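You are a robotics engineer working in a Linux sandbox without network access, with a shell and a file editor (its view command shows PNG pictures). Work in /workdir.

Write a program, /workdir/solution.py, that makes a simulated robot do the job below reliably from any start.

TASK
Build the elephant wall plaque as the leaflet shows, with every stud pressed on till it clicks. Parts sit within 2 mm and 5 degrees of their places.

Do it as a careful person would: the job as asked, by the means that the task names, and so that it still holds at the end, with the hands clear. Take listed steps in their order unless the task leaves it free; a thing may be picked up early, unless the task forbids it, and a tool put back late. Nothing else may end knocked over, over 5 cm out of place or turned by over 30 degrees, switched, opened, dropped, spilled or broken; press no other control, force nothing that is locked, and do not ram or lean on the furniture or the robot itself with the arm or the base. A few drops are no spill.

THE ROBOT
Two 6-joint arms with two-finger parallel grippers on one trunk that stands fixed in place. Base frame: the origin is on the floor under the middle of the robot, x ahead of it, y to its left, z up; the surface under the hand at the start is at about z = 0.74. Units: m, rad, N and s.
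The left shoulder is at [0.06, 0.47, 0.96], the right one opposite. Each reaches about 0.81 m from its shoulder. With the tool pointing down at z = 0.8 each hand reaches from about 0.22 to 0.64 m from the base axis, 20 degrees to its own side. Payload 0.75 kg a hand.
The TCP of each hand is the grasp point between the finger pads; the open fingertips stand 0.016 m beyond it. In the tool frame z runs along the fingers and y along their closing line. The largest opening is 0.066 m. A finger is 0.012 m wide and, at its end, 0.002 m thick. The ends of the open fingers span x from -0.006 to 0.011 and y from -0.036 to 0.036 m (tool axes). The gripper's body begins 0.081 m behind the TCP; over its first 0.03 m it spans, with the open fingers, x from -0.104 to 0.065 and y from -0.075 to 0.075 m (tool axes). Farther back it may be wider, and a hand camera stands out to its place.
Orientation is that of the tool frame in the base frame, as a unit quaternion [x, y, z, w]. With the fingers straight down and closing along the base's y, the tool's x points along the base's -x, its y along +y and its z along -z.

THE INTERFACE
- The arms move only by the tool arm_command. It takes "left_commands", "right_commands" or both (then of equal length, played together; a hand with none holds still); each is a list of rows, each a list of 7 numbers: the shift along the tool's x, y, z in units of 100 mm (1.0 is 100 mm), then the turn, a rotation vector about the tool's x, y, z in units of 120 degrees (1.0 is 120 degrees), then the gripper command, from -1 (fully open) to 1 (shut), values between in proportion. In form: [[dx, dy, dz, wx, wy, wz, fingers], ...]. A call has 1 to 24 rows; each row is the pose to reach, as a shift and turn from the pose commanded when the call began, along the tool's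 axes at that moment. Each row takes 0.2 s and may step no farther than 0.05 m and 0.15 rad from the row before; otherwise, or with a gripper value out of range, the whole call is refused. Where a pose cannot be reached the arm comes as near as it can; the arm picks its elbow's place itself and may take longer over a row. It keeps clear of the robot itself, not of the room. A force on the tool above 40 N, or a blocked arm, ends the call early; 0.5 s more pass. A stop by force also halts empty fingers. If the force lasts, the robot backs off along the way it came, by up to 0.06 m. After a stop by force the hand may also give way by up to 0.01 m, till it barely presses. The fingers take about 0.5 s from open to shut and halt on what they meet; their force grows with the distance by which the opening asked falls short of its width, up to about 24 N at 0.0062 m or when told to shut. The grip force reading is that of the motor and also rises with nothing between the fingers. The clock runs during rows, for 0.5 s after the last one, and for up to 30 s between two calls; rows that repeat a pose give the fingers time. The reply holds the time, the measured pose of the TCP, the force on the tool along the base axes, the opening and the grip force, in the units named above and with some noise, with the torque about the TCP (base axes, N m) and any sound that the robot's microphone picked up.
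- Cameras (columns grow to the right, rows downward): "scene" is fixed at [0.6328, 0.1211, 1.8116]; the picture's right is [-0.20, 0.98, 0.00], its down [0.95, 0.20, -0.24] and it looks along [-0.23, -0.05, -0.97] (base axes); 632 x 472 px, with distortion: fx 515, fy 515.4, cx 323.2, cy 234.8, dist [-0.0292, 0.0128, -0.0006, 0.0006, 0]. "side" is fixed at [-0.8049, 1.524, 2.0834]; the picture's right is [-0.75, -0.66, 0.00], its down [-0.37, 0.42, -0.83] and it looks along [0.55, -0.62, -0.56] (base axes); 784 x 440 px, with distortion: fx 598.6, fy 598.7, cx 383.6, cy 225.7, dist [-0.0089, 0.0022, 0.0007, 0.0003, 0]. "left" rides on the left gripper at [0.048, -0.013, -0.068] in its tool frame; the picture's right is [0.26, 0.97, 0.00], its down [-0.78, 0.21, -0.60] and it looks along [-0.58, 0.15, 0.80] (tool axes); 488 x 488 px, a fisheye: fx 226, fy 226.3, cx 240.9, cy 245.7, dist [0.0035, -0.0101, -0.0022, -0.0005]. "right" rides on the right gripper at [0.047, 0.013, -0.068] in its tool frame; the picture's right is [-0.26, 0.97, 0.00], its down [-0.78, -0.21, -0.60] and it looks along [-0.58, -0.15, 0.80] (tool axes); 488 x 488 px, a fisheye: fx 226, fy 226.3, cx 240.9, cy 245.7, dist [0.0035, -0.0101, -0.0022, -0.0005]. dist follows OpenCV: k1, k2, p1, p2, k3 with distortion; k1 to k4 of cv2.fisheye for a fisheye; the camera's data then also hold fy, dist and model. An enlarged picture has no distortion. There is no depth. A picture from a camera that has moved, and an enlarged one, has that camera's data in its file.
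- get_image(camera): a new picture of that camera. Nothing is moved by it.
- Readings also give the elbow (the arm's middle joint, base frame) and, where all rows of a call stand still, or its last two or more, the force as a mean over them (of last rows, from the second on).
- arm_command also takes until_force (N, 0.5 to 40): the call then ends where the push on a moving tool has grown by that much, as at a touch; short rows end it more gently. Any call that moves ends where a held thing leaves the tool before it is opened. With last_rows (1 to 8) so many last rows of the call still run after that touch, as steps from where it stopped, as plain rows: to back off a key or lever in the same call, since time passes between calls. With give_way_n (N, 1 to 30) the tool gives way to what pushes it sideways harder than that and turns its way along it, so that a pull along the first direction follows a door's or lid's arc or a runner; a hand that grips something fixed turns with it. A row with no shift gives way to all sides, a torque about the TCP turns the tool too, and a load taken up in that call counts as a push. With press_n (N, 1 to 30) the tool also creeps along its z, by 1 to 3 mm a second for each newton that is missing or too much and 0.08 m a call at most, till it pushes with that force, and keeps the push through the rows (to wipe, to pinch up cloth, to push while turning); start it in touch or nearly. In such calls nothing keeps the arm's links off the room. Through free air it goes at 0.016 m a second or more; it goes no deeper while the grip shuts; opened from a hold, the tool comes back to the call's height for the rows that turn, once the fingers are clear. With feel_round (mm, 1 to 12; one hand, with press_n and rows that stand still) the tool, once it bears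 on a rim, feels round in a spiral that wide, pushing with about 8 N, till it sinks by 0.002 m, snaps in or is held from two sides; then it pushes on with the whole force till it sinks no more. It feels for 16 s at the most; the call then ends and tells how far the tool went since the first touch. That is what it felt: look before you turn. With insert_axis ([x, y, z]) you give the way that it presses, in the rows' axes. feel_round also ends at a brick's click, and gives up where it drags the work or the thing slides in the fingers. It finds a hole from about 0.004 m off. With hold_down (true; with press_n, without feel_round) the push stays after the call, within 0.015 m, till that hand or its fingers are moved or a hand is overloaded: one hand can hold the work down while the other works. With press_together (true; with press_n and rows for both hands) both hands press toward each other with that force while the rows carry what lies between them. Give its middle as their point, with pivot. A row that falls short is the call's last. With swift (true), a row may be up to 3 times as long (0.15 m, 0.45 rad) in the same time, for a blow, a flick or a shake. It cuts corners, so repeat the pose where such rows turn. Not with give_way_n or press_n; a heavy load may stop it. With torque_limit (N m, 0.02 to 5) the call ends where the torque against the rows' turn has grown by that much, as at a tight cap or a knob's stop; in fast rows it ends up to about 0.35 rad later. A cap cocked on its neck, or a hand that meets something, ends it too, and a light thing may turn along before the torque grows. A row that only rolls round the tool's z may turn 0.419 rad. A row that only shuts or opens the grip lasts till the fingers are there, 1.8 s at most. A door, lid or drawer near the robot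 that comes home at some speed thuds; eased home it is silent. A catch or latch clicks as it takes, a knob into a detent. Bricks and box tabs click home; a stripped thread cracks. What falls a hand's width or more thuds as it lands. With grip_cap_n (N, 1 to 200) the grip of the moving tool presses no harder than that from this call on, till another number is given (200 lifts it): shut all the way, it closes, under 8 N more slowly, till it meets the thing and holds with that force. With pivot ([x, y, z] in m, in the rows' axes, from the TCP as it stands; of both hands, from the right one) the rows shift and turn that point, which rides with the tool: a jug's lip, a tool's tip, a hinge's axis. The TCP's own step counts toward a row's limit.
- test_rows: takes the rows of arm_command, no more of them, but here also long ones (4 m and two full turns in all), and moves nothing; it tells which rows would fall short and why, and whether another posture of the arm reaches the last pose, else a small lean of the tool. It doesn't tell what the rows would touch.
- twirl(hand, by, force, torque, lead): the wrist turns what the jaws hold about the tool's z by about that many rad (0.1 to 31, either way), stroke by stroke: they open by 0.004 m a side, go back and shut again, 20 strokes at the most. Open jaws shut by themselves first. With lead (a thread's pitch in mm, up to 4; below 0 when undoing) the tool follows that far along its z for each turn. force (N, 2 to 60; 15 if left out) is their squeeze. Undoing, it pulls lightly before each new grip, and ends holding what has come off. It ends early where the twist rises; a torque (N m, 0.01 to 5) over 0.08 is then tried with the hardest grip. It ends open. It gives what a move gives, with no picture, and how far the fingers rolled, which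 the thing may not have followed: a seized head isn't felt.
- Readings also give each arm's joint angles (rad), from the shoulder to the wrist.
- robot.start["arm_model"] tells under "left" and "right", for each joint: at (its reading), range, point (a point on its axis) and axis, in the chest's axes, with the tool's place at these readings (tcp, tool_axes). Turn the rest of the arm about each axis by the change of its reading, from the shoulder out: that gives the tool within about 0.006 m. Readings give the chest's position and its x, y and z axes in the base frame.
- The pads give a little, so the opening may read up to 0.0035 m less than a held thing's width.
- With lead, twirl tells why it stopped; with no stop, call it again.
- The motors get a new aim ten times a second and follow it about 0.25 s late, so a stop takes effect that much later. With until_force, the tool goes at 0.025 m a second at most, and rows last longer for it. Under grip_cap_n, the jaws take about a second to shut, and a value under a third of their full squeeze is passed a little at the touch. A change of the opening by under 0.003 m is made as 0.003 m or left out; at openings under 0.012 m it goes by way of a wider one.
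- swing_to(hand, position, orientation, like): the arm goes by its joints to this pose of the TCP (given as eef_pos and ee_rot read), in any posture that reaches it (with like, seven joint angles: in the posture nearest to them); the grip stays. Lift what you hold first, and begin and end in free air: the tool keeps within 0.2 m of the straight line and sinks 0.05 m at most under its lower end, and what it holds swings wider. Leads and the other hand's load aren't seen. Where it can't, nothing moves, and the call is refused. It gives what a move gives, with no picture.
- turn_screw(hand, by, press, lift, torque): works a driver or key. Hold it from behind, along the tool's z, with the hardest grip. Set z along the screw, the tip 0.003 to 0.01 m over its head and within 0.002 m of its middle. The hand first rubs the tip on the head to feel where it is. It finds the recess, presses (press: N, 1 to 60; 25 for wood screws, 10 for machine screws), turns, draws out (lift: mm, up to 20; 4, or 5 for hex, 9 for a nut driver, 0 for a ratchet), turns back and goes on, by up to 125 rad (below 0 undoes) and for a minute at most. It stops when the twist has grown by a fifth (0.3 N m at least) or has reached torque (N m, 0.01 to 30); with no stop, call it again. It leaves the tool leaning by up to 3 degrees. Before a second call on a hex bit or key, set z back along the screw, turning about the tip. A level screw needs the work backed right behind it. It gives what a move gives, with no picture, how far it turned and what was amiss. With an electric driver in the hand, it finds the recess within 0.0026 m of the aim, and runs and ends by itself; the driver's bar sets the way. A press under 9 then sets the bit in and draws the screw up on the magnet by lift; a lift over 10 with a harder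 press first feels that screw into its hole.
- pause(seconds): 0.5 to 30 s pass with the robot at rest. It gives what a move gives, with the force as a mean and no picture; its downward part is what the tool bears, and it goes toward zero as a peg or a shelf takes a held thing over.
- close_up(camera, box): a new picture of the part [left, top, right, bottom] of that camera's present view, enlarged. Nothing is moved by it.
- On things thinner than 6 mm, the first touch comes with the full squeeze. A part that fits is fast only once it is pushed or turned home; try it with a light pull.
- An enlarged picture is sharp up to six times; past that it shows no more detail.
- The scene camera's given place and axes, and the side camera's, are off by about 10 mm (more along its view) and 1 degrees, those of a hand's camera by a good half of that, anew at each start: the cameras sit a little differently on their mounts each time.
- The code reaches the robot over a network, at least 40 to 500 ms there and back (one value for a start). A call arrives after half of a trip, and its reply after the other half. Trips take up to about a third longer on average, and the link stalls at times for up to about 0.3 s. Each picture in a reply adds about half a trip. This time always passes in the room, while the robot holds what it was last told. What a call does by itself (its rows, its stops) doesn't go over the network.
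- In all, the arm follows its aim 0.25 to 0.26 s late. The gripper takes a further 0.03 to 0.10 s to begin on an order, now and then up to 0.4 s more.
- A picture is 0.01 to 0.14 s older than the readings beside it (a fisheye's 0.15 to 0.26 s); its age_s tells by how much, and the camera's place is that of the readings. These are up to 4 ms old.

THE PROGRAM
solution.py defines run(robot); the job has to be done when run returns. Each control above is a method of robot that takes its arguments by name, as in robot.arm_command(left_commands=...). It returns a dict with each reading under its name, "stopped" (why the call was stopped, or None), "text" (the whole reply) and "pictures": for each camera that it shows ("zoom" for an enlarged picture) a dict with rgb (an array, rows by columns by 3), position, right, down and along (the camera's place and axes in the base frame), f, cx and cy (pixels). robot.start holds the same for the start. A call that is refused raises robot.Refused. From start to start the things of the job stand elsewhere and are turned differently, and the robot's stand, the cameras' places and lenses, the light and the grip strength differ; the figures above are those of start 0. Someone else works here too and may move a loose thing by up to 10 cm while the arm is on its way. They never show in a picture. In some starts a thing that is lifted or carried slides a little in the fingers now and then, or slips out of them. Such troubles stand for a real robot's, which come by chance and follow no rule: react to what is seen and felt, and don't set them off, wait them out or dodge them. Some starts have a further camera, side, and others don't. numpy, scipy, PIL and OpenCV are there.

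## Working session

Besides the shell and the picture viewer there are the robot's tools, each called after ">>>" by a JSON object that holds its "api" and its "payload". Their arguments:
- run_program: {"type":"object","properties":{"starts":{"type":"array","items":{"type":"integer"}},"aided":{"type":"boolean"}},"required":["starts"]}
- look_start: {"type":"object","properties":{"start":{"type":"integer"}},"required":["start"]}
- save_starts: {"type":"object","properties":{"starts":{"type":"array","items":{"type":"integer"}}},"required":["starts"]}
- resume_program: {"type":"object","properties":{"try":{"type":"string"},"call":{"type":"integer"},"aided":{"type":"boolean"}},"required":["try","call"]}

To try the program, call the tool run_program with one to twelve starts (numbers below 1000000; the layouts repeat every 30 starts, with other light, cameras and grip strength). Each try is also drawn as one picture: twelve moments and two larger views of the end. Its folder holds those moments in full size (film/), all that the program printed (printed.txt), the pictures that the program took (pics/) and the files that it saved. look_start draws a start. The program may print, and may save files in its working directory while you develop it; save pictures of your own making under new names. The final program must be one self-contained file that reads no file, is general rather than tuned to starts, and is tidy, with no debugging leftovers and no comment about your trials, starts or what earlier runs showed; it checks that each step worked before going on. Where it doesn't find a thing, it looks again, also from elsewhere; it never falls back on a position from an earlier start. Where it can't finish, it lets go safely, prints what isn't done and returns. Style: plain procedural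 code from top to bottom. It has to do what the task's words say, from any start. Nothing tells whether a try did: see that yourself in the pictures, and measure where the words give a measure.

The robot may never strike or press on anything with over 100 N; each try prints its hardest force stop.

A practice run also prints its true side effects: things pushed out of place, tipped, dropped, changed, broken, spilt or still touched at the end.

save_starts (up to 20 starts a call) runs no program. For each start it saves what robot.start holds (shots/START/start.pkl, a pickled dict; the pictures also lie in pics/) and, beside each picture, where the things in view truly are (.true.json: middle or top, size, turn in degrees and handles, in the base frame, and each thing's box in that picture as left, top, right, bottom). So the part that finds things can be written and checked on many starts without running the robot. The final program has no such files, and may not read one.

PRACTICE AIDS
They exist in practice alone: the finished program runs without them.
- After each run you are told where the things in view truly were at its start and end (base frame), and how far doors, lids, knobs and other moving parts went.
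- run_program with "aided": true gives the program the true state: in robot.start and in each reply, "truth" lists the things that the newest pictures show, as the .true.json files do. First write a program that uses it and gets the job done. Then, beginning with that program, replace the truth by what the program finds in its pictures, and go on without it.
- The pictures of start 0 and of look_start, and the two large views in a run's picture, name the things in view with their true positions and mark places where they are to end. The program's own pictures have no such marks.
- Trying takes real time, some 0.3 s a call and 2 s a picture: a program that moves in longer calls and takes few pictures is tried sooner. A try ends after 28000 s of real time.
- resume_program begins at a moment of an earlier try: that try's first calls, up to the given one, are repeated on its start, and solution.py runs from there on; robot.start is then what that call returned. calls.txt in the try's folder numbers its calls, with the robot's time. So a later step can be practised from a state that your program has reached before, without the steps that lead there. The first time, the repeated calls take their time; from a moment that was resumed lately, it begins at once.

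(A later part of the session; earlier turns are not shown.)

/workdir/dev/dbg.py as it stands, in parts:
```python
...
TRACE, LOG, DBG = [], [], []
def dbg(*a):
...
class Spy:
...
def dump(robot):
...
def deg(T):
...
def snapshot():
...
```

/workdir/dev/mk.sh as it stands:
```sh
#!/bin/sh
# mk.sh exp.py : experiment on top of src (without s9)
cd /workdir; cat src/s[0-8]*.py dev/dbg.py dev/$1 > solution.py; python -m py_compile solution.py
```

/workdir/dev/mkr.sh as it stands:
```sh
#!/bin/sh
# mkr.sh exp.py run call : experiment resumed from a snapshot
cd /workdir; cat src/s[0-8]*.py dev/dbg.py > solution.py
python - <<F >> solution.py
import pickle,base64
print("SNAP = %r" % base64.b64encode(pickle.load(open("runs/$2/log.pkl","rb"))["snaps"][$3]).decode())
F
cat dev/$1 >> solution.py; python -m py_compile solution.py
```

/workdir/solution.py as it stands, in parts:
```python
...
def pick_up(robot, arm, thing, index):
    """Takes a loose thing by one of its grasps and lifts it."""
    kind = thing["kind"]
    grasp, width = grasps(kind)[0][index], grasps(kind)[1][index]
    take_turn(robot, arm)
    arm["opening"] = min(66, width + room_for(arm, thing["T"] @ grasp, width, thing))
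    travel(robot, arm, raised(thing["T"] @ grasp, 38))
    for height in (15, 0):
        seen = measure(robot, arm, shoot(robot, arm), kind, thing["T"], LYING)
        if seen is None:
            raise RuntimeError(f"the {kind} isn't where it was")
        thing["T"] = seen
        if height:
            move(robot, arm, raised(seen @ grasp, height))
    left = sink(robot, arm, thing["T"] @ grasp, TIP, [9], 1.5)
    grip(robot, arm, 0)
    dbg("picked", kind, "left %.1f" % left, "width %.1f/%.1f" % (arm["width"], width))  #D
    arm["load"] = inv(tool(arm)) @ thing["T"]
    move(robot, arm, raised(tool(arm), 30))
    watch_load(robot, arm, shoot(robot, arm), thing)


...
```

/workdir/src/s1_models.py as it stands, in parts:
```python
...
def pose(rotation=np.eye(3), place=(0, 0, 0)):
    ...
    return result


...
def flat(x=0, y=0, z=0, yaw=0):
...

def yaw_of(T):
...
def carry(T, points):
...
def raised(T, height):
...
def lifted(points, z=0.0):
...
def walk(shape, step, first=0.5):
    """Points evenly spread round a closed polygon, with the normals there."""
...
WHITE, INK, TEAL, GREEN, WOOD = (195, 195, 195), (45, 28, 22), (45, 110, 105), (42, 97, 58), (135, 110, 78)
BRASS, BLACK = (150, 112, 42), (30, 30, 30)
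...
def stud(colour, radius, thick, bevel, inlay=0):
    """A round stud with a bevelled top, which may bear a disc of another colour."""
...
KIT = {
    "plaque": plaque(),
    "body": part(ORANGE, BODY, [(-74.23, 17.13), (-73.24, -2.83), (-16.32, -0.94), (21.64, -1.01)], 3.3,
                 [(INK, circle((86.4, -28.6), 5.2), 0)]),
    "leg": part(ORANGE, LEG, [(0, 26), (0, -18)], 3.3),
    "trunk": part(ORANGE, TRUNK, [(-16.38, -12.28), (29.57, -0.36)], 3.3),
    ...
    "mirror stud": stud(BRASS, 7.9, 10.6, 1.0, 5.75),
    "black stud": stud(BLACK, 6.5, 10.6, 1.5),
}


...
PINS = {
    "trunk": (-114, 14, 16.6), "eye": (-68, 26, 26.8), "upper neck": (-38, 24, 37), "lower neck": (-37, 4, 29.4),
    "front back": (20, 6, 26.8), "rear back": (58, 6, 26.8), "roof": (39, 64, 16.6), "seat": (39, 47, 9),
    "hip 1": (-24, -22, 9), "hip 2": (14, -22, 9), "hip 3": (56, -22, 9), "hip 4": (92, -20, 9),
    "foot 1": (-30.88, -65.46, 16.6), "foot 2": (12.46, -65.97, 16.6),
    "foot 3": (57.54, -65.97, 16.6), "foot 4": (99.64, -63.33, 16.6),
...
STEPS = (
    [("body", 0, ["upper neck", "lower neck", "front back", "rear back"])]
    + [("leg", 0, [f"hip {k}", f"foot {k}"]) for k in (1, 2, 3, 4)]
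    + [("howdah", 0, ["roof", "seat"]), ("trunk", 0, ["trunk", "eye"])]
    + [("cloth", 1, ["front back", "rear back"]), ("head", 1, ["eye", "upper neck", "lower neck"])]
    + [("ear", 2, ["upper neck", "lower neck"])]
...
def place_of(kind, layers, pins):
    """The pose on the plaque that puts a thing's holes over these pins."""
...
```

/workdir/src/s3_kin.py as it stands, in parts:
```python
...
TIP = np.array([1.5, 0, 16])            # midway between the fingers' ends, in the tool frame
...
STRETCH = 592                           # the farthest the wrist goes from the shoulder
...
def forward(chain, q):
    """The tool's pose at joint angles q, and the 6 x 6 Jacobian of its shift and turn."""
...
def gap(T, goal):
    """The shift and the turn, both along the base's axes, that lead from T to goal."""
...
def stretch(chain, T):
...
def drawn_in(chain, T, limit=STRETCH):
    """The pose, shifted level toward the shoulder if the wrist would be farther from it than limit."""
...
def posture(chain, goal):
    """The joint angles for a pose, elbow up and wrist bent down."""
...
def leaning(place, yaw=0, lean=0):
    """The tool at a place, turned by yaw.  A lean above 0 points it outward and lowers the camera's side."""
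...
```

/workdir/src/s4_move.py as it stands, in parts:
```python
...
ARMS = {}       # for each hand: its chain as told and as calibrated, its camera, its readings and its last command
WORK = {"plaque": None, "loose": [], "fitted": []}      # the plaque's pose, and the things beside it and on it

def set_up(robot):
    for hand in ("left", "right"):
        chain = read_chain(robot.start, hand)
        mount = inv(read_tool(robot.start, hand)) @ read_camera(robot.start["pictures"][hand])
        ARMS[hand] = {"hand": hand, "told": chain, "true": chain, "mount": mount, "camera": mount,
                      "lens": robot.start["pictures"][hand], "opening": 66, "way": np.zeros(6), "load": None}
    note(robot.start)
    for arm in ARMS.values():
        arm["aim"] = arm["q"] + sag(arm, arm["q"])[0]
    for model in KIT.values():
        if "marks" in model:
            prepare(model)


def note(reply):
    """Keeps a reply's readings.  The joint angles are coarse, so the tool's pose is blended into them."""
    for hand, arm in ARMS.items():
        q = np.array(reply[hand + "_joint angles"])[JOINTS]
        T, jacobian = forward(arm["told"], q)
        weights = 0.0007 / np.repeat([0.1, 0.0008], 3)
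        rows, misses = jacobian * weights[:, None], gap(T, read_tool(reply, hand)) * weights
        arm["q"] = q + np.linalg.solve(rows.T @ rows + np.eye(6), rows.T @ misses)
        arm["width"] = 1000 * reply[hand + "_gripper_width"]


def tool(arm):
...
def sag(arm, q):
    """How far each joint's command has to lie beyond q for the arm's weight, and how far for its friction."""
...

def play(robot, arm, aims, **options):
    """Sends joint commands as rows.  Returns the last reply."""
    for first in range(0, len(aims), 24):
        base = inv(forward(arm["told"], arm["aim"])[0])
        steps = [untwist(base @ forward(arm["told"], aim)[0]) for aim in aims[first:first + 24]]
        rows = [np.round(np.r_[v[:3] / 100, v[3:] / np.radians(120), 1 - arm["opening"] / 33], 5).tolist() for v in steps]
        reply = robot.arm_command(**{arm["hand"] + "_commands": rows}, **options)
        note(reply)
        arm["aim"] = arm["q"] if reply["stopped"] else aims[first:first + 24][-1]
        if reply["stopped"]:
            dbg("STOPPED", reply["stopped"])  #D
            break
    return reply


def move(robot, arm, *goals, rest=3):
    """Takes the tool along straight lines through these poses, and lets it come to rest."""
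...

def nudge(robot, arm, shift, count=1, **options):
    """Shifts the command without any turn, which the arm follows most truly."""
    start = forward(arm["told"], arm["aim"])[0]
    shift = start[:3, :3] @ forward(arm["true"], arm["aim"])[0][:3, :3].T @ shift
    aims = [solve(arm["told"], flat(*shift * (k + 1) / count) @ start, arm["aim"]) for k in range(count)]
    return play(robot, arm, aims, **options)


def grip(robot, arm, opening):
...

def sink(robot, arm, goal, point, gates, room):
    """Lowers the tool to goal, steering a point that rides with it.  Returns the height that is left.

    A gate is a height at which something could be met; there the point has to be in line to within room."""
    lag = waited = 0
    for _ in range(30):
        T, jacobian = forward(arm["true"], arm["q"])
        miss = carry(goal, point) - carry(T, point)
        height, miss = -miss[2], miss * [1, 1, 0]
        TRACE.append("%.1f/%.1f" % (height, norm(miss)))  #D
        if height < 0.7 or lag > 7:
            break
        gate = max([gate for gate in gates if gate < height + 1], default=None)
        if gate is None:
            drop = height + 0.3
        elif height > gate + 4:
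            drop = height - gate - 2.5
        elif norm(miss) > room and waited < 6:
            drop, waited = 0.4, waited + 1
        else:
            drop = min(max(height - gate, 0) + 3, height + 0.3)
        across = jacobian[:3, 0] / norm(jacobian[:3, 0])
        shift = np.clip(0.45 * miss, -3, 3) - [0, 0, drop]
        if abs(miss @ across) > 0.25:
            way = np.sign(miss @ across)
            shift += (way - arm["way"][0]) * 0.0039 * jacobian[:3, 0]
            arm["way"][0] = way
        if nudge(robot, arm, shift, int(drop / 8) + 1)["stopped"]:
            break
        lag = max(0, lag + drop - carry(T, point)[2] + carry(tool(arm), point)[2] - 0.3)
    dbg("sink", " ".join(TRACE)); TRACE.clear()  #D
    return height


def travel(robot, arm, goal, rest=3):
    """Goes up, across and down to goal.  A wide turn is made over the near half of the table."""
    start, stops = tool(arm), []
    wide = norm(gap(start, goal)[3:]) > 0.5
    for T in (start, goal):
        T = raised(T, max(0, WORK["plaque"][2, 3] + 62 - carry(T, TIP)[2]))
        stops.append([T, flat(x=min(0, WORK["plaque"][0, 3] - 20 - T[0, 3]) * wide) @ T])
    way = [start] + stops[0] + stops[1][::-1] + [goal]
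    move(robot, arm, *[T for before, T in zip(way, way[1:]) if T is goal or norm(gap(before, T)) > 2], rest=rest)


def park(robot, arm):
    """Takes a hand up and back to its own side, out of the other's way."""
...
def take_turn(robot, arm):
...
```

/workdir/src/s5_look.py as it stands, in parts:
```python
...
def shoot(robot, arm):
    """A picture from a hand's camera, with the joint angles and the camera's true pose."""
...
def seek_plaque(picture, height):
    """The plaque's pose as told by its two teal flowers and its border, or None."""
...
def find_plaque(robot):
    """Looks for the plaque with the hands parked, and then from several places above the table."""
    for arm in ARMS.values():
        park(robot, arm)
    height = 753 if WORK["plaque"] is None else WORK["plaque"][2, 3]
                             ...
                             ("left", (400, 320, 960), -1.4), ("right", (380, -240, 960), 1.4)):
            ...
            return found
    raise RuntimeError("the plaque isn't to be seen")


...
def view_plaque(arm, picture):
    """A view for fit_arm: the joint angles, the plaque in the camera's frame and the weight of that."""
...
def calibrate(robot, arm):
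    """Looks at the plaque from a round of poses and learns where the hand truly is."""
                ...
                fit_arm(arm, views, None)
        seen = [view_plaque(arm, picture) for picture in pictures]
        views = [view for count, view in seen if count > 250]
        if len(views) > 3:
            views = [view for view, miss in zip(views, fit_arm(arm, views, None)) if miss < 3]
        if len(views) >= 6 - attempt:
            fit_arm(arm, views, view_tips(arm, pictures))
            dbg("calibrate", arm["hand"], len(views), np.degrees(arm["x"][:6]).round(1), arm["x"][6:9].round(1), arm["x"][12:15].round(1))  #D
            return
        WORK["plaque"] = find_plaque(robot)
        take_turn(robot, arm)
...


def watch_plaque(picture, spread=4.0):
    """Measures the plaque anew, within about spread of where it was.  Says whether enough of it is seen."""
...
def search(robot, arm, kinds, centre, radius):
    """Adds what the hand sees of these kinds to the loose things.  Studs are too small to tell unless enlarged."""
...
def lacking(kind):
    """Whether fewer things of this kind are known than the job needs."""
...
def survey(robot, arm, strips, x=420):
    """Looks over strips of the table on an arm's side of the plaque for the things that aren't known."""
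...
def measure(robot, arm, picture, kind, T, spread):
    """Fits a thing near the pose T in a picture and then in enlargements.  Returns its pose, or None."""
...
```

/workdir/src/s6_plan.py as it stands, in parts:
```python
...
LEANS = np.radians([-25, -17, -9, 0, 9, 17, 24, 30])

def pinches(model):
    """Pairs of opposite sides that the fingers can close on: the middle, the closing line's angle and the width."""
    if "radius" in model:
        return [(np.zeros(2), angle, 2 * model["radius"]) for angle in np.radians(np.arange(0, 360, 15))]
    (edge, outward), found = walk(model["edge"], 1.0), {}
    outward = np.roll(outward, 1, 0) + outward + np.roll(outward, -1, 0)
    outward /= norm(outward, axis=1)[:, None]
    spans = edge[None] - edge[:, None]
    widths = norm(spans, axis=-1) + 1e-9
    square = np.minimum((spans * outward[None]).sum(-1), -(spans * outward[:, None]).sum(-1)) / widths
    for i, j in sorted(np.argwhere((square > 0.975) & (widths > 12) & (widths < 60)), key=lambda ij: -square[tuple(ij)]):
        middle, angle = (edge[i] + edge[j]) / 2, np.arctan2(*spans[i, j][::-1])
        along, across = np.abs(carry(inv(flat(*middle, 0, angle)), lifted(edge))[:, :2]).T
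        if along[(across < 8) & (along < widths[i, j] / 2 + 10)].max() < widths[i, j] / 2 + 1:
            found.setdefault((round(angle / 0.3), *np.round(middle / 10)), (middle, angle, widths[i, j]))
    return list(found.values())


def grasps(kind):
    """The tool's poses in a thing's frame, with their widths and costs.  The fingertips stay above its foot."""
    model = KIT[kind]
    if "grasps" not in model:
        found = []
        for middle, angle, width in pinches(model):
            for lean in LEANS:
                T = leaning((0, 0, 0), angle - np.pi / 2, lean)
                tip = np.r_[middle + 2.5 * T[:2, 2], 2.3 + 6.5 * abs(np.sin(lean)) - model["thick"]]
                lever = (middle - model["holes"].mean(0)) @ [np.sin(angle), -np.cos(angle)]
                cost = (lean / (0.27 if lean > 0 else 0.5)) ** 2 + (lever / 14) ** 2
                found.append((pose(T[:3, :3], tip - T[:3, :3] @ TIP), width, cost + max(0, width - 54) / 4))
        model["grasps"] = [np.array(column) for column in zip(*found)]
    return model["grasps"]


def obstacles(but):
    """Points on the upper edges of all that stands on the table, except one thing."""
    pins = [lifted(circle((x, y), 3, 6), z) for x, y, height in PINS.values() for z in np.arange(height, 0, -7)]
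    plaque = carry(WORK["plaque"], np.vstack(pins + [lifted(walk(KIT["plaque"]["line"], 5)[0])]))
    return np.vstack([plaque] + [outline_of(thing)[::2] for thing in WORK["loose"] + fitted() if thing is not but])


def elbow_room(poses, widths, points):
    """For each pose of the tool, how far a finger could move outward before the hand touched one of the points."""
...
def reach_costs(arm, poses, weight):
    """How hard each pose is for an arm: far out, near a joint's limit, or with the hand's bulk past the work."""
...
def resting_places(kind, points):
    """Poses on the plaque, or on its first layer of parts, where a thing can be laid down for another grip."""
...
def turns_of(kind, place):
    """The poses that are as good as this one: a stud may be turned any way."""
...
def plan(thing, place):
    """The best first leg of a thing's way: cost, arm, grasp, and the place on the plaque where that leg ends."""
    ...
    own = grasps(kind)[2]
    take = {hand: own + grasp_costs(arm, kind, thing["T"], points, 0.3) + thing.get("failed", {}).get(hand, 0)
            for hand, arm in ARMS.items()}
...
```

```bash
cd /workdir && python - <<'E'
s=open('src/s6_plan.py').read()
a=s.index('def pinches'); b=s.index('def obstacles')
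s=s[:a]+'''def pinches(model):
    """Pairs of opposite sides to close on: the middle, the closing line's angle, the width and how unsure the hold is."""
    if "radius" in model:
        return [(np.zeros(2), angle, 2 * model["radius"], 0) for angle in np.radians(np.arange(0, 360, 15))]
    (edge, outward), found = walk(model["edge"], 1.0), {}
    outward = np.roll(outward, 1, 0) + outward + np.roll(outward, -1, 0)
    outward /= norm(outward, axis=1)[:, None]
    spans = edge[None] - edge[:, None]
    widths = norm(spans, axis=-1) + 1e-9
    square = np.minimum((spans * outward[None]).sum(-1), -(spans * outward[:, None]).sum(-1)) / widths
    for i, j in np.argwhere((square > 0.975) & (widths > 12) & (widths < 60)):
        middle, angle, half = (edge[i] + edge[j]) / 2, np.arctan2(*spans[i, j][::-1]), widths[i, j] / 2
        along, across = carry(inv(flat(*middle, 0, angle)), lifted(edge))[:, :2].T
        if np.abs(along[(np.abs(across) < 8) & (np.abs(along) < half + 10)]).max() < half + 1:
            touching = [((np.abs(along - side) < 0.7) & (np.abs(across) < 5)).sum() for side in (half, -half)]
            unsure = sum(3 / count for count in touching) + 60 * (1 - square[i, j]) - 0.6
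            key = (round(angle / 0.3), *np.round(middle / 8))
            if key not in found or unsure < found[key][3]:
                found[key] = (middle, angle, 2 * half, unsure)
    return list(found.values())


def grasps(kind):
    """The tool's poses in a thing's frame, with their widths and costs.

    The fingertips stay above its foot, and near its holes, where a rubbing pin can't tip it."""
    model = KIT[kind]
    if "grasps" not in model:
        found, spare = [], 2.3 if "marks" in model else 3.3
        for middle, angle, width, unsure in pinches(model):
            lever = (middle - model["holes"].mean(0)) @ [np.sin(angle), -np.cos(angle)]
            for lean in LEANS:
                T = leaning((0, 0, 0), angle - np.pi / 2, lean)
                tip = np.r_[middle + 2.5 * T[:2, 2], max(spare, 2.3 + 6.5 * abs(np.sin(lean))) - model["thick"]]
                cost = (lean / (0.27 if lean > 0 else 0.5)) ** 2 + (lever / 14) ** 2 + unsure + max(0, width - 54) / 4
                found.append((pose(T[:3, :3], tip - T[:3, :3] @ TIP), width, cost))
        model["grasps"] = [np.array(column) for column in zip(*found)]
    return model["grasps"]


'''+s[b:]
open('src/s6_plan.py','w').write(s)

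s=open('src/s1_models.py').read()
s=s.replace('''    "black stud": stud(BLACK, 6.5, 10.6, 1.5),
''','''    "black stud": stud(BLACK, 6.5, 10.6, 1.5),
    "pin": stud(WOOD, 2.95, 17, 1.0),
''')
open('src/s1_models.py','w').write(s)

s=open('src/s4_move.py').read()
s=s.replace('''WORK = {"plaque": None, "loose": [], "fitted": []}      # the plaque's pose, and the things beside it and on it''',
'''WORK = {"plaque": None, "loose": [], "fitted": [], "clicks": 0}     # the plaque's pose, the things off it and on it''')
s=s.replace('''        arm["width"] = 1000 * reply[hand + "_gripper_width"]
''','''        arm["width"], arm["push"] = 1000 * reply[hand + "_gripper_width"], reply[hand + "_ft_force"][2]
    WORK["clicks"] += any(sound in str(reply.get("heard", "")) for sound in ("snap", "click"))
    if reply.get("heard"): dbg("HEARD", reply["heard"])  #D
''')
s=s.replace('''def nudge(robot, arm, shift, count=1, **options):
    """Shifts the command without any turn, which the arm follows most truly."""''','''def nudge(robot, arm, shift):
    """Shifts the command without any turn, which the arm follows most truly."""
    count = int(norm(shift) / 8) + 1''').replace('''    return play(robot, arm, aims, **options)

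''','''    return play(robot, arm, aims + aims[-1:])


def ease(robot, arm):
    """Takes the push off whatever the tool bears on."""
    slack = arm["q"] + sag(arm, arm["q"])[0]
    play(robot, arm, [arm["aim"] + share * (slack - arm["aim"]) for share in (0.25, 0.5, 0.75, 1, 1)])

''')
s=s.replace('def play(robot, arm, aims, **options):','def play(robot, arm, aims):').replace('rows}, **options)','rows})')
a=s.index('def sink'); b=s.index('def travel')
s=s[:a]+'''def sink(robot, arm, goal, point, gates, room):
    """Lowers the tool to goal, steering a point that rides with it.  Returns the height that is left.

    A gate is a height at which something could be met; there the point has to be in line to within room."""
    lag = waited = 0
    for _ in range(36):
        T, jacobian = forward(arm["true"], arm["q"])
        miss = carry(goal, point) - carry(T, point)
        height, miss = -miss[2], miss * [1, 1, 0]
        TRACE.append("%.1f/%.1f" % (height, norm(miss)))  #D
        if height < 0.7 or lag > 8:
            break
        gate = max([gate for gate in gates if gate < height + 1], default=None)
        if gate is None:
            drop = min(height + 0.3, 7 if lag < 3 else 3)
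        elif height > gate + 4:
            drop = min(height - gate - 2.5, 7)
        elif norm(miss) > room and waited < 6:
            drop, waited = 0.4, waited + 1
        else:
            drop = min(max(height - gate, 0) + 3, height + 0.3)
        if gates and height < max(gates) - 2:
            miss = miss * max(0, 1 - 0.4 / (norm(miss) + 1e-9))
        across = jacobian[:3, 0] / norm(jacobian[:3, 0])
        shift = np.clip(0.45 * miss, -3, 3) - [0, 0, drop]
        if abs(miss @ across) > 0.25:
            way = np.sign(miss @ across)
            shift += (way - arm["way"][0]) * 0.0039 * jacobian[:3, 0]
            arm["way"][0] = way
        if nudge(robot, arm, shift)["stopped"]:
            break
        lag = max(0, lag + drop - carry(T, point)[2] + carry(tool(arm), point)[2] - 0.3)
    dbg("sink", " ".join(TRACE)); TRACE.clear()  #D
    return height


def press(robot, arm, force, depth):
    """Pushes straight down, a little harder each time, till a click, this force (N) or this depth is reached."""
    clicks, level = WORK["clicks"], tool(arm)[2, 3]
    for _ in range(14):
        stopped = nudge(robot, arm, np.array([0, 0, -3.0]))["stopped"]
        TRACE.append("%.1f/%.0fN" % (tool(arm)[2, 3] - level, arm["push"]))  #D
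        if stopped or WORK["clicks"] > clicks or arm["push"] > force or level - tool(arm)[2, 3] > depth:
            break
    dbg("press", " ".join(TRACE)); TRACE.clear()  #D
    ease(robot, arm)


'''+s[b:]
open('src/s4_move.py','w').write(s)

s=open('src/s5_look.py').read()
s=s.replace('''        seen = [view_plaque(arm, picture) for picture in pictures]
''','''        seen = [view_plaque(arm, picture) for picture in pictures]
        WORK["plaque"] = WORK["plaque"] @ flat(yaw=np.pi)
        turned = [view_plaque(arm, picture) for picture in pictures]
        dbg("flip", sum(count for count, _ in seen), sum(count for count, _ in turned))  #D
        if sum(count for count, _ in turned) > sum(count for count, _ in seen):
            seen = turned
        else:
            WORK["plaque"] = WORK["plaque"] @ flat(yaw=np.pi)
''')
open('src/s5_look.py','w').write(s)
E
cat > src/s7_work.py <<'E'


# ---------------------------------------------------------------- finding things again

def look_at(robot, point, arms, shun=None):
    """Brings one of these arms' cameras over a point, turned away from the pose shun.  Returns that arm."""
    poses, costs = [], []
    for yaw in np.radians(np.arange(0, 360, 30)):
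        for lean in (-0.35, 0, 0.35):
            for slant in (0.25, 0.55):
                turn, ray = leaning((0, 0, 0), yaw, lean)[:3, :3], np.array([-np.sin(slant), 0, np.cos(slant)])
                poses.append(pose(turn, point - turn @ ([48, 0, -68] + 220 * ray)))
                costs.append(20 * (1 + (turn @ ray)[2]) + 2 * slant + (0 if shun is None else 4 * turn[:, 1] @ shun[:3, 1]))
    poses = np.array(poses)
    costs = np.array([costs + reach_costs(arm, poses, 0.3) for arm in arms])
    which, best = np.unravel_index(costs.argmin(), costs.shape)
    take_turn(robot, arms[which])
    travel(robot, arms[which], drawn_in(arms[which]["true"], poses[best]))
    return arms[which]


def forget(*things):
    WORK["loose"] = [other for other in WORK["loose"] if not any(other is thing for thing in things)]


def look_round(robot, point):
    """Looks anew at the things round a point, and from a second side if any are missing."""
    forget(*[thing for thing in WORK["loose"] if norm(thing["T"][:2, 3] - point[:2]) < 60])
    point, shun = np.r_[point[:2], WORK["plaque"][2, 3]], None
    for _ in range(2):
        if any(lacking(kind) for kind in KIT):
            arm = look_at(robot, point, list(ARMS.values()), shun)
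            grip(robot, arm, 66)
            search(robot, arm, [kind for kind in KIT if lacking(kind)], point, 190)
            shun = tool(arm)
    dbg("look round", point, " ".join("%s%.2f" % (t["kind"][:3], t["merit"]) for t in WORK["loose"]))  #D


def refind_plaque(robot, arm):
    """Measures the plaque from high above, wherever it has got to."""
    shun = None
    for _ in range(3):
        look_at(robot, WORK["plaque"][:3, 3], [arm], shun)
        picture, shun = shoot(robot, arm), tool(arm)
        found = seek_plaque(picture, WORK["plaque"][2, 3])
        if found is not None:
            yaw = yaw_of(inv(WORK["plaque"]) @ found)
            WORK["plaque"] = WORK["plaque"] @ flat(*(inv(WORK["plaque"]) @ found)[:2, 3], 0, np.arctan(np.tan(yaw)))
        if watch_plaque(picture):
            return
    raise RuntimeError("the plaque isn't to be seen")


def choose(robot, kind):
    """The loose thing of this kind to take next.  If none is known, the table is searched."""
    for x, strips in ((420, (200, 340, 480)), (560, (120, 270, 420)), (300, (0, 170, 340)), (480, (0, 270, 560))):
        for arm in ARMS.values():
            if not any(thing["kind"] == kind for thing in WORK["loose"]):
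                grip(robot, arm, 66)
                survey(robot, arm, strips, x)
    things = [thing for thing in WORK["loose"] if thing["kind"] == kind]
    if not things:
        raise RuntimeError(f"no {kind} is to be seen")
    return max(things, key=lambda thing: thing["merit"] + on_plaque(thing))


def on_plaque(thing):
    return (np.abs(carry(inv(WORK["plaque"]), thing["T"][:3, 3])[:2]) < KIT["plaque"]["line"].max(0)).all()


# ---------------------------------------------------------------- handling

LYING = (6, 6, 2, 0.01, 0.01, 0.15)         # how far a thing may be from where it was seen before
HELD = (4, 4, 2, 0.08, 0.08, 0.12)          # how far it may have shifted in the fingers
PLACED = (1.5, 1.5, 6, 0.06, 0.06, 0.04)    # how far it may be from its seat on the pins


def room_for(T, width, thing):
    """How much wider than a thing the fingers may open with the tool at T."""
    return 2 * np.clip(elbow_room(T[None], np.array([width]), obstacles(thing))[0] - 1.5, 2, 9)


def pick_up(robot, arm, thing, index):
    """Takes a loose thing by one of its grasps and lifts it."""
    kind = thing["kind"]
    grasp, width = grasps(kind)[0][index], grasps(kind)[1][index]
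    take_turn(robot, arm)
    arm["opening"] = min(66, width + room_for(thing["T"] @ grasp, width, thing))
    travel(robot, arm, raised(thing["T"] @ grasp, 38))
    for height in (16, 0):
        seen = measure(robot, arm, shoot(robot, arm), kind, thing["T"], LYING)
        if seen is None:
            forget(thing)
            WORK["doubt"] = thing["T"][:3, 3]
            raise RuntimeError(f"the {kind} isn't where it was")
        thing["T"] = seen
        if height:
            move(robot, arm, raised(seen @ grasp, height))
    failed = FAILED.setdefault((kind, arm["hand"]), np.zeros(len(grasps(kind)[1])))
    alike = norm(grasps(kind)[0][:, :2, 3] - grasp[:2, 3], axis=1) / 8 + 3 * (1 - np.abs(grasps(kind)[0][:, :2, 1] @ grasp[:2, 1])) < 1
    failed += 2 * alike
    WORK["doubt"] = thing["T"][:3, 3]
    left = sink(robot, arm, thing["T"] @ grasp, TIP, [9], 1.5)
    if left > 3:
        raise RuntimeError(f"the fingers don't get down beside the {kind}")
    grip(robot, arm, 0)
    dbg("picked", kind, "left %.1f" % left, "width %.1f/%.1f" % (arm["width"], width))  #D
    if not -4.5 < arm["width"] - width < 3:
        grip(robot, arm, width + 10)
        raise RuntimeError(f"the fingers have missed the {kind}")
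    arm["load"], arm["thing"] = inv(tool(arm)) @ thing["T"], thing
    WORK["doubt"] = None
    move(robot, arm, raised(tool(arm), 30))
    watch_load(robot, arm, shoot(robot, arm))


def watch_load(robot, arm, picture):
    """Measures how the held thing sits in the fingers."""
    kind = arm["thing"]["kind"]
    seen = measure(robot, arm, picture, kind, tool(arm) @ arm["load"], HELD) if arm["width"] > 6 else None
    if seen is None:
        raise RuntimeError(f"the {kind} has slipped")
    arm["load"] = inv(tool(arm)) @ seen


def easiest(arm, places):
    """Of several places on the plaque for the held thing, the easiest one for the hand."""
    poses = WORK["plaque"] @ np.array(places) @ inv(arm["load"])
    costs = reach_costs(arm, poses, 1)
    near = np.argsort(costs)[:60]
    room = np.array([elbow_room(poses[[k]], np.array([arm["width"]]), obstacles(arm["thing"]))[0] for k in near])
    roll = np.array([posture(arm["true"], poses[k])[5] for k in near])
    costs = costs[near] + (np.maximum(10 - room, 0) / 3) ** 2 + 0.1 * roll ** 2
    return places[near[costs.argmin()]], costs.min()


def line_up(robot, arm, place, spread):
    """Looks at the plaque and at the held thing.  Returns the tool's pose that puts the thing at its place."""
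    picture = shoot(robot, arm)
    if not watch_plaque(picture, spread) and spread > 2:
        here = tool(arm)
        refind_plaque(robot, arm)
        travel(robot, arm, here)
        picture = shoot(robot, arm)
    watch_load(robot, arm, picture)
    return WORK["plaque"] @ place @ inv(arm["load"])


def let_go(robot, arm, height=32):
    """Opens the fingers a little and lifts them clear."""
    thing = arm["thing"]
    thing["T"] = tool(arm) @ arm["load"]
    grip(robot, arm, arm["width"] + 1 + min(9, room_for(tool(arm), arm["width"] + 1, thing)))
    arm["load"] = arm["thing"] = None
    move(robot, arm, raised(tool(arm), height))


def lay_down(robot, arm, places):
    """Lays the held thing on the plaque, to be taken up anew."""
    thing, place = arm["thing"], easiest(arm, places)[0]
    goal = WORK["plaque"] @ place @ inv(arm["load"])
    travel(robot, arm, raised(goal, 45))
    picture = shoot(robot, arm)
    watch_plaque(picture, 2)
    seen = measure(robot, arm, picture, thing["kind"], tool(arm) @ arm["load"], HELD)
    if seen is not None:
        arm["load"] = inv(tool(arm)) @ seen
    goal = WORK["plaque"] @ place @ inv(arm["load"])
    move(robot, arm, raised(goal, 14))
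    sink(robot, arm, goal, arm["load"][:3, 3], [1], 2.5)
    ease(robot, arm)
    let_go(robot, arm)
    thing["T"] = WORK["plaque"] @ flat(*(inv(WORK["plaque"]) @ thing["T"])[:2, 3], place[2, 3], yaw_of(inv(WORK["plaque"]) @ thing["T"]))


def hole_heights(kind, T, place):
    """How far each hole of a thing at T is above its seat, and how far off its pin."""
    holes = lifted(KIT[kind]["holes"], -KIT[kind]["thick"])
    misses = carry(inv(WORK["plaque"]) @ T, holes) - carry(place, holes)
    return misses[:, 2], norm(misses[:, :2], axis=1)


def put_on(robot, arm, place, pins):
    """Lowers the held thing over its pins, a part to its seat and a stud till it grips."""
    kind = arm["thing"]["kind"]
    model, foot = KIT[kind], place[2, 3] - KIT[kind]["thick"]
    gates = np.array([PINS[pin][2] - foot for pin in pins])
    lead = lifted(np.average(model["holes"], 0, gates ** 4), -model["thick"])
    enough = 1.5 if "marks" in model else 4.6
    travel(robot, arm, raised(WORK["plaque"] @ place @ inv(arm["load"]), max(gates.max() + 14, 55 - foot)))
    goal, height = line_up(robot, arm, place, 4), gates.max() + 6
    for offset in ((0, 0), (0, 0), (0.8, 0), (-0.5, 0.7), (-0.5, -0.7), (0, 0)):
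        if not np.isfinite(reach_costs(arm, drawn_in(arm["true"], goal)[None], 1)[0]) or stretch(arm["true"], goal) > STRETCH + 5:
            raise RuntimeError(f"the {kind} sits too badly in the fingers")
        for _ in range(3):
            move(robot, arm, raised(goal, height))
            goal = line_up(robot, arm, place, 1)
            turn = gap(tool(arm), goal)[3:]
            dbg("lined up", deg(inv(WORK["plaque"] @ place) @ tool(arm) @ arm["load"]))  #D
            if "radius" in model or (norm(turn[:2]) < 0.025 and abs(turn[2]) * np.ptp(model["holes"], axis=0).max() < 0.8):
                break
        left = sink(robot, arm, flat(*offset) @ goal, carry(arm["load"], lead), list(gates), 0.6)
        if left < enough:
            return
        ease(robot, arm)
        goal = line_up(robot, arm, place, 1.5)
        heights = hole_heights(kind, tool(arm) @ arm["load"], place)[0]
        dbg("STUCK", heights, deg(inv(WORK["plaque"] @ place) @ tool(arm) @ arm["load"]))  #D
        if heights.max() < enough + 1 or (heights < gates - 3).all():
            return
        height = heights.max() + 4
    raise RuntimeError(f"the {kind} doesn't go on its pins")


def push_on(robot, arm, thing, near, force, depth):
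    """Pushes a thing down with the shut fingertips, as near to a point of its top as there is room."""
    model, turn = KIT[thing["kind"]], tool(arm)[:3, :3]
    spots = np.zeros((1, 3))
    if "marks" in model:
        spots = lifted(np.mgrid[-90:90:3, -40:40:3].reshape(2, -1).T)
        spots = spots[[cv2.pointPolygonTest(model["edge"].astype(np.float32), tuple(spot[:2]), True) > 4.5 for spot in spots]]
    spots = carry(thing["T"], spots)
    lowest = TIP + [6.5 if turn[2, 0] < 0 else -4, 0, 0] * np.array(min(1, 8 * abs(turn[2, 0])))
    poses = np.array([pose(turn, spot - turn @ lowest) for spot in spots])
    room = elbow_room(poses, np.zeros(len(poses)), obstacles(thing))
    goal = poses[np.argmin(norm(spots - near, axis=1) + 10 * np.maximum(2.5 - room, 0))]
    grip(robot, arm, 0)
    move(robot, arm, raised(goal, 30), raised(goal, 10))
    sink(robot, arm, goal, lowest, [1], 1.2)
    press(robot, arm, force, depth)
    move(robot, arm, raised(tool(arm), 35))
    grip(robot, arm, 50)


def make_sure(robot, arm, thing, place, pins, clicks):
    """Checks that a thing sits at its place and that a stud has clicked, and pushes it down if not."""
    kind = thing["kind"]
    is_stud = "radius" in KIT[kind]
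    gates = np.array([PINS[pin][2] for pin in pins]) - place[2, 3] + KIT[kind]["thick"]
    for attempt in range(5):
        picture = shoot(robot, arm)
        watch_plaque(picture, 2)
        seen = measure(robot, arm, picture, kind, WORK["plaque"] @ place, PLACED)
        if seen is None or attempt:
            seen = measure(robot, arm, picture, kind, thing["T"], PLACED) if seen is None else seen
        if seen is None:
            break
        thing["T"] = seen
        heights, misses = hole_heights(kind, seen, place)
        dbg("CHECK", kind, heights, misses, WORK["clicks"] - clicks)  #D
        if misses.max() > 2 + 0.1 * heights.max():
            break
        if (WORK["clicks"] > clicks or (attempt > 1 and heights.max() < 1)) if is_stud else heights.max() < 1.6:
            return
        if (heights > gates - 1).any():
            return_loose = True
            break
        near = np.average(KIT[kind]["holes"], 0, np.maximum(heights, 0.1) ** 2)
        push_on(robot, arm, thing, carry(seen, lifted(near)), 30 if is_stud else 14, heights.max() + 2)
    if is_stud and WORK["clicks"] > clicks:
        return
    raise RuntimeError(f"the {kind} doesn't sit at its place")


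def advance(robot, kind, place, pins):
    """Takes a thing one leg of its way.  Says whether it now sits at its place."""
    thing = choose(robot, kind)
    cost, arm, index, end = plan(thing, place)
    dbg("PLAN", kind, arm["hand"], "%.1f" % cost, np.degrees(LEANS[index % len(LEANS)]), "final" if end is place else deg(end), deg(inv(thing["T"] @ inv(thing["T"])) @ grasps(kind)[0][index])[:2])  #D
    if not np.isfinite(cost):
        WORK["doubt"] = thing["T"][:3, 3]
        raise RuntimeError(f"no hand can bring the {kind} to its place")
    pick_up(robot, arm, thing, index)
    FAILED.clear()
    if end is not place:
        lay_down(robot, arm, turns_of(kind, end))
        return False
    place, clicks = easiest(arm, turns_of(kind, place))[0], WORK["clicks"]
    put_on(robot, arm, place, pins)
    if "radius" in KIT[kind] and WORK["clicks"] == clicks:
        press(robot, arm, 27, 6)
    else:
        ease(robot, arm)
    let_go(robot, arm)
    make_sure(robot, arm, thing, place, pins, clicks)
    forget(thing)
    WORK["fitted"].append((kind, place))
    return True


def clear_up(robot):
    """After a trouble: empties the hands, lifts them, and looks again where things may have changed."""
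    for arm in ARMS.values():
        ease(robot, arm)
        if arm["thing"] is not None and arm["width"] > 6:
            lay_down(robot, arm, resting_places(arm["thing"]["kind"], obstacles(arm["thing"])))
        elif arm["thing"] is not None:
            WORK["doubt"] = (tool(arm) @ arm["load"])[:3, 3]
            forget(arm["thing"])
            arm["load"] = arm["thing"] = None
        low = WORK["plaque"][2, 3] + 62 - carry(tool(arm), TIP)[2]
        if low > 5:
            move(robot, arm, raised(tool(arm), low))
    point, WORK["doubt"] = WORK["doubt"], None
    if point is not None:
        look_round(robot, point)


def draw_nearer(robot):
    """Slides the plaque a little toward the robot, by one of its middle pins."""
    pin, (poses, widths, own) = flat(*PINS["front back"]), grasps("pin")
    costs = np.array([own + reach_costs(arm, WORK["plaque"] @ pin @ poses, 1) for arm in ARMS.values()])
    which, index = np.unravel_index(costs.argmin(), costs.shape)
    arm, grasp = list(ARMS.values())[which], pin @ poses[index]
    take_turn(robot, arm)
    arm["opening"] = 24
    travel(robot, arm, raised(WORK["plaque"] @ grasp, 45))
    if not watch_plaque(shoot(robot, arm)):
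        refind_plaque(robot, arm)
        travel(robot, arm, raised(WORK["plaque"] @ grasp, 45))
    move(robot, arm, raised(WORK["plaque"] @ grasp, 22))
    if sink(robot, arm, WORK["plaque"] @ grasp, TIP, [15], 1.5) < 4:
        grip(robot, arm, 0)
        start = tool(arm)
        move(robot, arm, *[flat(x=-shift) @ start for shift in range(8, 41, 8)])
        ease(robot, arm)
        WORK["plaque"] = flat(*gap(start, tool(arm))[:2]) @ WORK["plaque"]
        grip(robot, arm, 24)
    move(robot, arm, raised(tool(arm), 45))
    refind_plaque(robot, arm)
E
cat > src/s9_run.py <<'E'


# ---------------------------------------------------------------- the job

def get_ready(robot):
    """Finds the plaque, learns the arms' errors on it and finds the things in the trays."""
    WORK["plaque"] = find_plaque(robot)
    for arm in ARMS.values():
        calibrate(robot, arm)
        survey(robot, arm, (200, 340, 480))
    if WORK["plaque"][0, 3] > 440:
        draw_nearer(robot)


def build(robot):
    """Works through the leaflet.  Stops at a step that fails in all its tries."""
    for kind, layers, pins in STEPS[len(WORK["fitted"]):]:
        snapshot()  #D
        troubled = False
        for _ in range(14):
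            try:
                if troubled:
                    clear_up(robot)
                    troubled = False
                if advance(robot, kind, place_of(kind, layers, pins), pins):
                    break
            except (RuntimeError, robot.Refused) as trouble:
                print(f"Trying again: {trouble}.")
                dbg("TROUBLE", trouble)  #D
                troubled = True
        else:
            return


def run(robot):
    set_up(robot)
    try:
        get_ready(robot)
        build(robot)
    except (RuntimeError, robot.Refused) as trouble:
        print(f"Giving up: {trouble}.")
    try:
        clear_up(robot)
        for arm in ARMS.values():
            park(robot, arm)
    except (RuntimeError, robot.Refused) as trouble:
        print(f"The hands couldn't be drawn back: {trouble}.")
    missing = [kind for kind, _, _ in STEPS[len(WORK["fitted"]):]]
    print("Not fitted: " + ", ".join(missing) + "." if missing else "The plaque is built.")
E
python - <<'E'
s=open('/workdir/src/s4_move.py').read()
s=s.replace('"load": None}','"load": None, "thing": None}').replace('"clicks": 0}     #','"clicks": 0, "doubt": None}\nFAILED = {}     #')
open('/workdir/src/s4_move.py','w').write(s)
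s=open('/workdir/src/s6_plan.py').read()
s=s.replace('thing.get("failed", {}).get(hand, 0)','FAILED.get((kind, hand), 0)')
open('/workdir/src/s6_plan.py','w').write(s)
E
cat > dev/full.py <<'E'
job = run
def run(robot):
    robot = Spy(robot)
    try:
        job(robot)
    except Exception as e:
        import traceback; print(traceback.format_exc()[-700:])
    finally:
        dump(robot)
E
sed -i 's/s\[0-8\]/s[0-9]/' dev/mk.sh dev/mkr.sh dev/util.py; dev/mk.sh full.py; cd dev; python - <<'E'
from util import *
for k in KIT:
    if 'marks' in KIT[k] and k!='plaque':
        t=time.time(); P=pinches(KIT[k]); print(k,len(P),'%.1fs'%(time.time()-t),[(*m.round().astype(int).tolist(),round(np.degrees(a)),round(w),round(float(u),1)) for m,a,w,u in sorted(P,key=lambda p:p[3]) if -0.1<=a<3.0][:14])
E
```

```text
body 44 0.1s [(-4, 2, 90, 56, -0.0), (-4, 2, 91, 56, -0.0), (-42, 1, 94, 55, 0.1), (-45, 0, 94, 54, 0.2), (-5, 2, 95, 56, 0.2), (-3, 2, 95, 56, 0.2), (-42, 1, 95, 54, 0.2), (4, 2, 86, 56, 0.2), (-44, 0, 95, 54, 0.3), (54, -7, 37, 56, 0.3), (-71, 2, 88, 46, 0.3), (47, -2, 58, 53, 0.3), (42, 0, 71, 53, 0.3), (40, 1, 78, 54, 0.4)]
leg 25 0.0s [(0, 24, 1, 23, 0.0), (1, -9, -1, 21, 0.0), (0, -12, -1, 21, 0.1), (0, 19, 1, 23, 0.1), (0, 11, 1, 22, 0.1), (0, 3, 1, 22, 0.1), (-2, -33, 6, 27, 0.3), (0, 22, 9, 24, 0.7), (-1, -31, 160, 25, 0.9), (0, 20, 9, 23, 1.0)]
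trunk 25 0.0s [(17, -21, 137, 26, -0.0), (19, -19, 139, 26, 0.0), (20, -18, 139, 26, 0.0), (-19, 12, 1, 16, 0.0), (27, -7, 151, 24, 0.1), (28, -5, 151, 24, 0.1), (-18, -1, 4, 17, 0.1), (-18, 5, 4, 17, 0.1), (29, -4, 151, 24, 0.1), (24, -12, 146, 25, 0.2), (28, -5, 146, 24, 0.4), (-18, -4, 11, 18, 0.7), (-18, -3, 11, 18, 0.8)]
howdah 34 0.0s [(0, -12, 0, 46, -0.1), (0, -11, 0, 46, -0.1), (0, -20, 0, 46, -0.1), (-1, 0, 87, 52, 0.3), (-1, -11, 148, 54, 0.4), (2, -7, 137, 53, 0.4), (1, -11, 32, 54, 0.4), (4, -6, 131, 53, 0.4), (2, 0, 95, 52, 0.5), (0, 0, 0, 50, 0.5), (-6, -4, 54, 53, 0.7), (5, -5, 128, 53, 0.7), (-10, 0, 65, 56, 1.0), (10, -1, 114, 56, 1.1)]
head 35 0.1s [(0, -2, 17, 57, -0.1), (-4, 0, 93, 60, -0.1), (-4, 0, 92, 60, -0.0), (-5, 0, 95, 60, -0.0), (-4, 0, 95, 60, -0.0), (0, -1, 8, 58, 0.1), (0, -1, 27, 58, 0.1), (1, -4, 12, 57, 0.2), (0, -1, 43, 59, 0.5), (-1, 4, 13, 57, 0.5), (1, -4, 8, 57, 0.6), (2, -4, 27, 57, 0.7), (-1, 5, 9, 57, 1.0), (-6, 1, 77, 60, 1.1)]
cloth 40 0.1s [(-20, 0, 90, 44, 0.0), (-19, 0, 90, 44, 0.0), (20, 0, 90, 44, 0.0), (21, 0, 90, 44, 0.0), (-12, 0, 86, 44, 0.1), (-4, 0, 86, 44, 0.1), (4, 0, 86, 44, 0.1), (0, -8, 0, 60, 0.1), (0, -3, 0, 59, 0.1), (0, 5, 0, 58, 0.1), (0, 13, 0, 57, 0.1), (-18, 0, 96, 44, 0.2), (-11, 0, 96, 44, 0.2), (-3, 0, 96, 44, 0.2)]
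ear 22 0.0s [(0, 3, 4, 39, -0.1), (0, 5, 5, 39, -0.0), (0, 3, 10, 39, 0.1), (-3, 0, 94, 55, 0.2), (-3, 0, 96, 55, 0.2), (0, 4, 10, 39, 0.3), (-4, 0, 97, 55, 0.7), (0, 5, 162, 40, 0.9), (0, 1, 27, 41, 1.2), (0, 4, 162, 40, 1.3)]
```

```bash
cd /workdir/dev; python - <<'E'
from util import *
P=pinches(KIT['cloth']); print([(*m.round(1).tolist(),round(np.degrees(a),1),round(float(w),1),round(float(u),2)) for m,a,w,u in P if 1<a<2])
e,o=walk(KIT['cloth']['edge'],1.0); print(e[np.abs(e[:,0])<3], o[np.abs(e[:,0])<3])
E
```

```text
[(-20.3, -0.1, np.float64(90.3), 43.7, 0.03), (-19.3, -0.1, np.float64(90.3), 43.7, 0.03), (-20.3, -0.1, np.float64(95.5), 43.9, 0.25), (-18.3, -0.1, np.float64(95.5), 43.9, 0.22), (-11.8, -0.1, np.float64(86.4), 43.8, 0.07), (-11.3, -0.1, np.float64(95.5), 43.9, 0.22), (-3.8, -0.1, np.float64(86.4), 43.8, 0.07), (-3.3, -0.1, np.float64(95.5), 43.9, 0.22), (4.3, -0.1, np.float64(86.4), 43.8, 0.07), (4.8, -0.1, np.float64(95.5), 43.9, 0.22), (19.8, -0.1, np.float64(90.3), 43.7, 0.03), (16.8, -0.1, np.float64(95.5), 43.9, 0.22), (20.8, -0.1, np.float64(90.3), 43.7, 0.03), (20.8, -0.1, np.float64(95.5), 43.9, 0.22)]
[[ -2.14 -21.9 ]
 [ -1.14 -21.9 ]
 [ -0.14 -21.9 ]
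 [  0.86 -21.9 ]
 [  1.87 -21.9 ]
 [  2.87 -21.9 ]
 [  2.64  21.8 ]
 [  1.64  21.8 ]
 [  0.64  21.8 ]
 [ -0.36  21.8 ]
 [ -1.36  21.8 ]
 [ -2.36  21.8 ]] [[ 0. -1.]
 [ 0. -1.]
 [ 0. -1.]
 [ 0. -1.]
 [ 0. -1.]
 [ 0. -1.]
 [ 0.  1.]
 [ 0.  1.]
 [ 0.  1.]
 [ 0.  1.]
 [ 0.  1.]
 [ 0.  1.]]
```

```bash
cd /workdir && python - <<'E'
s=open('src/s6_plan.py').read()
s=s.replace("unsure = sum(3 / count for count in touching) + 60 * (1 - square[i, j]) - 0.6","unsure = sum(3 / min(count, 8) for count in touching) - 0.75 + 60 * (1 - square[i, j])")
open('src/s6_plan.py','w').write(s)
s=open('src/s7_work.py').read()
s=s.replace('deg(inv(thing["T"] @ inv(thing["T"])) @ grasps(kind)[0][index])[:2])','"at", grasps(kind)[0][index][:2, 3].round(), "%.0f" % np.degrees(yaw_of(grasps(kind)[0][index])))')
open('src/s7_work.py','w').write(s)
E
dev/mk.sh full.py
```

```text
(no output)
```

>>> {"api": "run_program", "payload": {"starts": [0,2,4,13], "aided": true}}

```text
start 0: the program did not end by itself; ended at 2772 s after 1106 calls; force stops 0; side effects: none; picture: runs/020_start0/film.png
truly, at the start (base frame, m): elephant plaque middle [0.438, 0.108, 0.765], turned -89.0 degrees; elephant body middle [0.272, 0.463, 0.75], turned -84.0 degrees; elephant trunk middle [0.366, 0.534, 0.75], turned -84.0 degrees; red howdah middle [0.482, -0.125, 0.75], turned -9.0 degrees; elephant head middle [0.378, 0.411, 0.75], turned -84.0 degrees; saddle cloth middle [0.604, 0.491, 0.745], turned -138.0 degrees; elephant ear middle [0.482, 0.421, 0.75], turned -84.0 degrees; elephant leg middle [0.305, -0.146, 0.75], turned -81.0 degrees; elephant leg middle [0.315, -0.201, 0.75], turned -81.0 degrees; elephant leg middle [0.324, -0.256, 0.75], turned -81.0 degrees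; elephant leg middle [0.333, -0.311, 0.75], turned -81.0 degrees; mirror stud middle [0.427, -0.127, 0.75], turned -81.0 degrees; mirror stud middle [0.435, -0.17, 0.75], turned -81.0 degrees; mirror stud middle [0.469, -0.204, 0.75], turned -9.0 degrees; mirror stud middle [0.449, -0.257, 0.75], turned -81.0 degrees; mirror stud middle [0.456, -0.298, 0.75], turned -81.0 degrees
truly, at the end (base frame, m): elephant plaque middle [0.417, 0.134, 0.765], turned -93.0 degrees; elephant body middle [0.42, 0.096, 0.758], turned -94.0 degrees; elephant trunk middle [0.449, 0.23, 0.758], turned -93.0 degrees; red howdah middle [0.478, 0.091, 0.758], turned -93.0 degrees; elephant head middle [0.437, 0.187, 0.768], turned -93.0 degrees; saddle cloth middle [0.427, 0.094, 0.768], turned -94.0 degrees; elephant ear middle [0.432, 0.166, 0.778], turned -93.0 degrees; elephant leg middle [0.366, 0.042, 0.758], turned -84.0 degrees; elephant leg middle [0.366, 0.082, 0.758], turned -92.0 degrees; elephant leg middle [0.368, 0.125, 0.758], turned -96.0 degrees; elephant leg middle [0.372, 0.166, 0.758], turned -102.0 degrees; mirror stud middle [0.427, -0.127, 0.75], turned -81.0 degrees; mirror stud middle [0.435, -0.17, 0.75], turned -81.0 degrees; mirror stud middle [0.469, -0.204, 0.75], turned -9.0 degrees; mirror stud middle [0.449, -0.257, 0.75], turned -81.0 degrees; mirror stud middle [0.456, -0.298, 0.75], turned -81.0 degrees
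Trying again: the fingers don't get down beside the leg.
Trying again: the fingers don't get down beside the leg.
Trying again: the fingers don't get down beside the leg.
Trying again: the fingers don't get down beside the leg.
Trying again: the leg doesn't go on its pins.
Trying again: the yellow stud doesn't sit at its place.

start 2: the program did not end by itself; ended at 376 s after 251 calls; force stops 0; side effects: none; picture: runs/020_start2/film.png
truly, at the start (base frame, m): elephant plaque middle [0.352, 0.057, 0.765], turned -85.0 degrees; elephant body middle [0.27, 0.413, 0.75], turned -89.0 degrees; elephant trunk middle [0.369, 0.477, 0.75], turned -89.0 degrees; red howdah middle [0.492, -0.195, 0.75], turned -88.0 degrees; elephant head middle [0.371, 0.353, 0.75], turned -89.0 degrees; saddle cloth middle [0.471, 0.393, 0.75], turned 40.0 degrees; elephant ear middle [0.607, 0.314, 0.745], turned 94.0 degrees; elephant leg middle [0.296, -0.183, 0.75], turned -88.0 degrees; elephant leg middle [0.298, -0.239, 0.75], turned -88.0 degrees; elephant leg middle [0.3, -0.295, 0.75], turned -88.0 degrees; elephant leg middle [0.301, -0.351, 0.75], turned -88.0 degrees; mirror stud middle [0.374, -0.229, 0.75], turned -21.0 degrees; mirror stud middle [0.418, -0.153, 0.75], turned -169.0 degrees; mirror stud middle [0.422, -0.269, 0.75], turned -88.0 degrees; mirror stud middle [0.424, -0.313, 0.75], turned -88.0 degrees; mirror stud middle [0.425, -0.355, 0.75], turned -88.0 degrees
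truly, at the end (base frame, m): elephant plaque middle [0.354, 0.061, 0.765], turned -88.0 degrees; elephant body middle [0.361, 0.023, 0.758], turned -88.0 degrees; elephant trunk middle [0.369, 0.477, 0.75], turned -89.0 degrees; red howdah middle [0.492, -0.195, 0.75], turned -88.0 degrees; elephant head middle [0.371, 0.353, 0.75], turned -89.0 degrees; saddle cloth middle [0.471, 0.393, 0.75], turned 40.0 degrees; elephant ear middle [0.607, 0.314, 0.745], turned 94.0 degrees; elephant leg middle [0.296, -0.183, 0.75], turned -88.0 degrees; elephant leg middle [0.298, -0.239, 0.75], turned -88.0 degrees; elephant leg middle [0.3, -0.295, 0.75], turned -88.0 degrees; elephant leg middle [0.306, 0.089, 0.758], turned -97.0 degrees; mirror stud middle [0.374, -0.229, 0.75], turned -21.0 degrees; mirror stud middle [0.418, -0.153, 0.75], turned -169.0 degrees; mirror stud middle [0.422, -0.269, 0.75], turned -88.0 degrees; mirror stud middle [0.424, -0.313, 0.75], turned -88.0 degrees; mirror stud middle [0.425, -0.355, 0.75], turned -88.0 degrees

start 4: the simulator could not run this start; take another

start 13: the simulator could not run this start; take another
```

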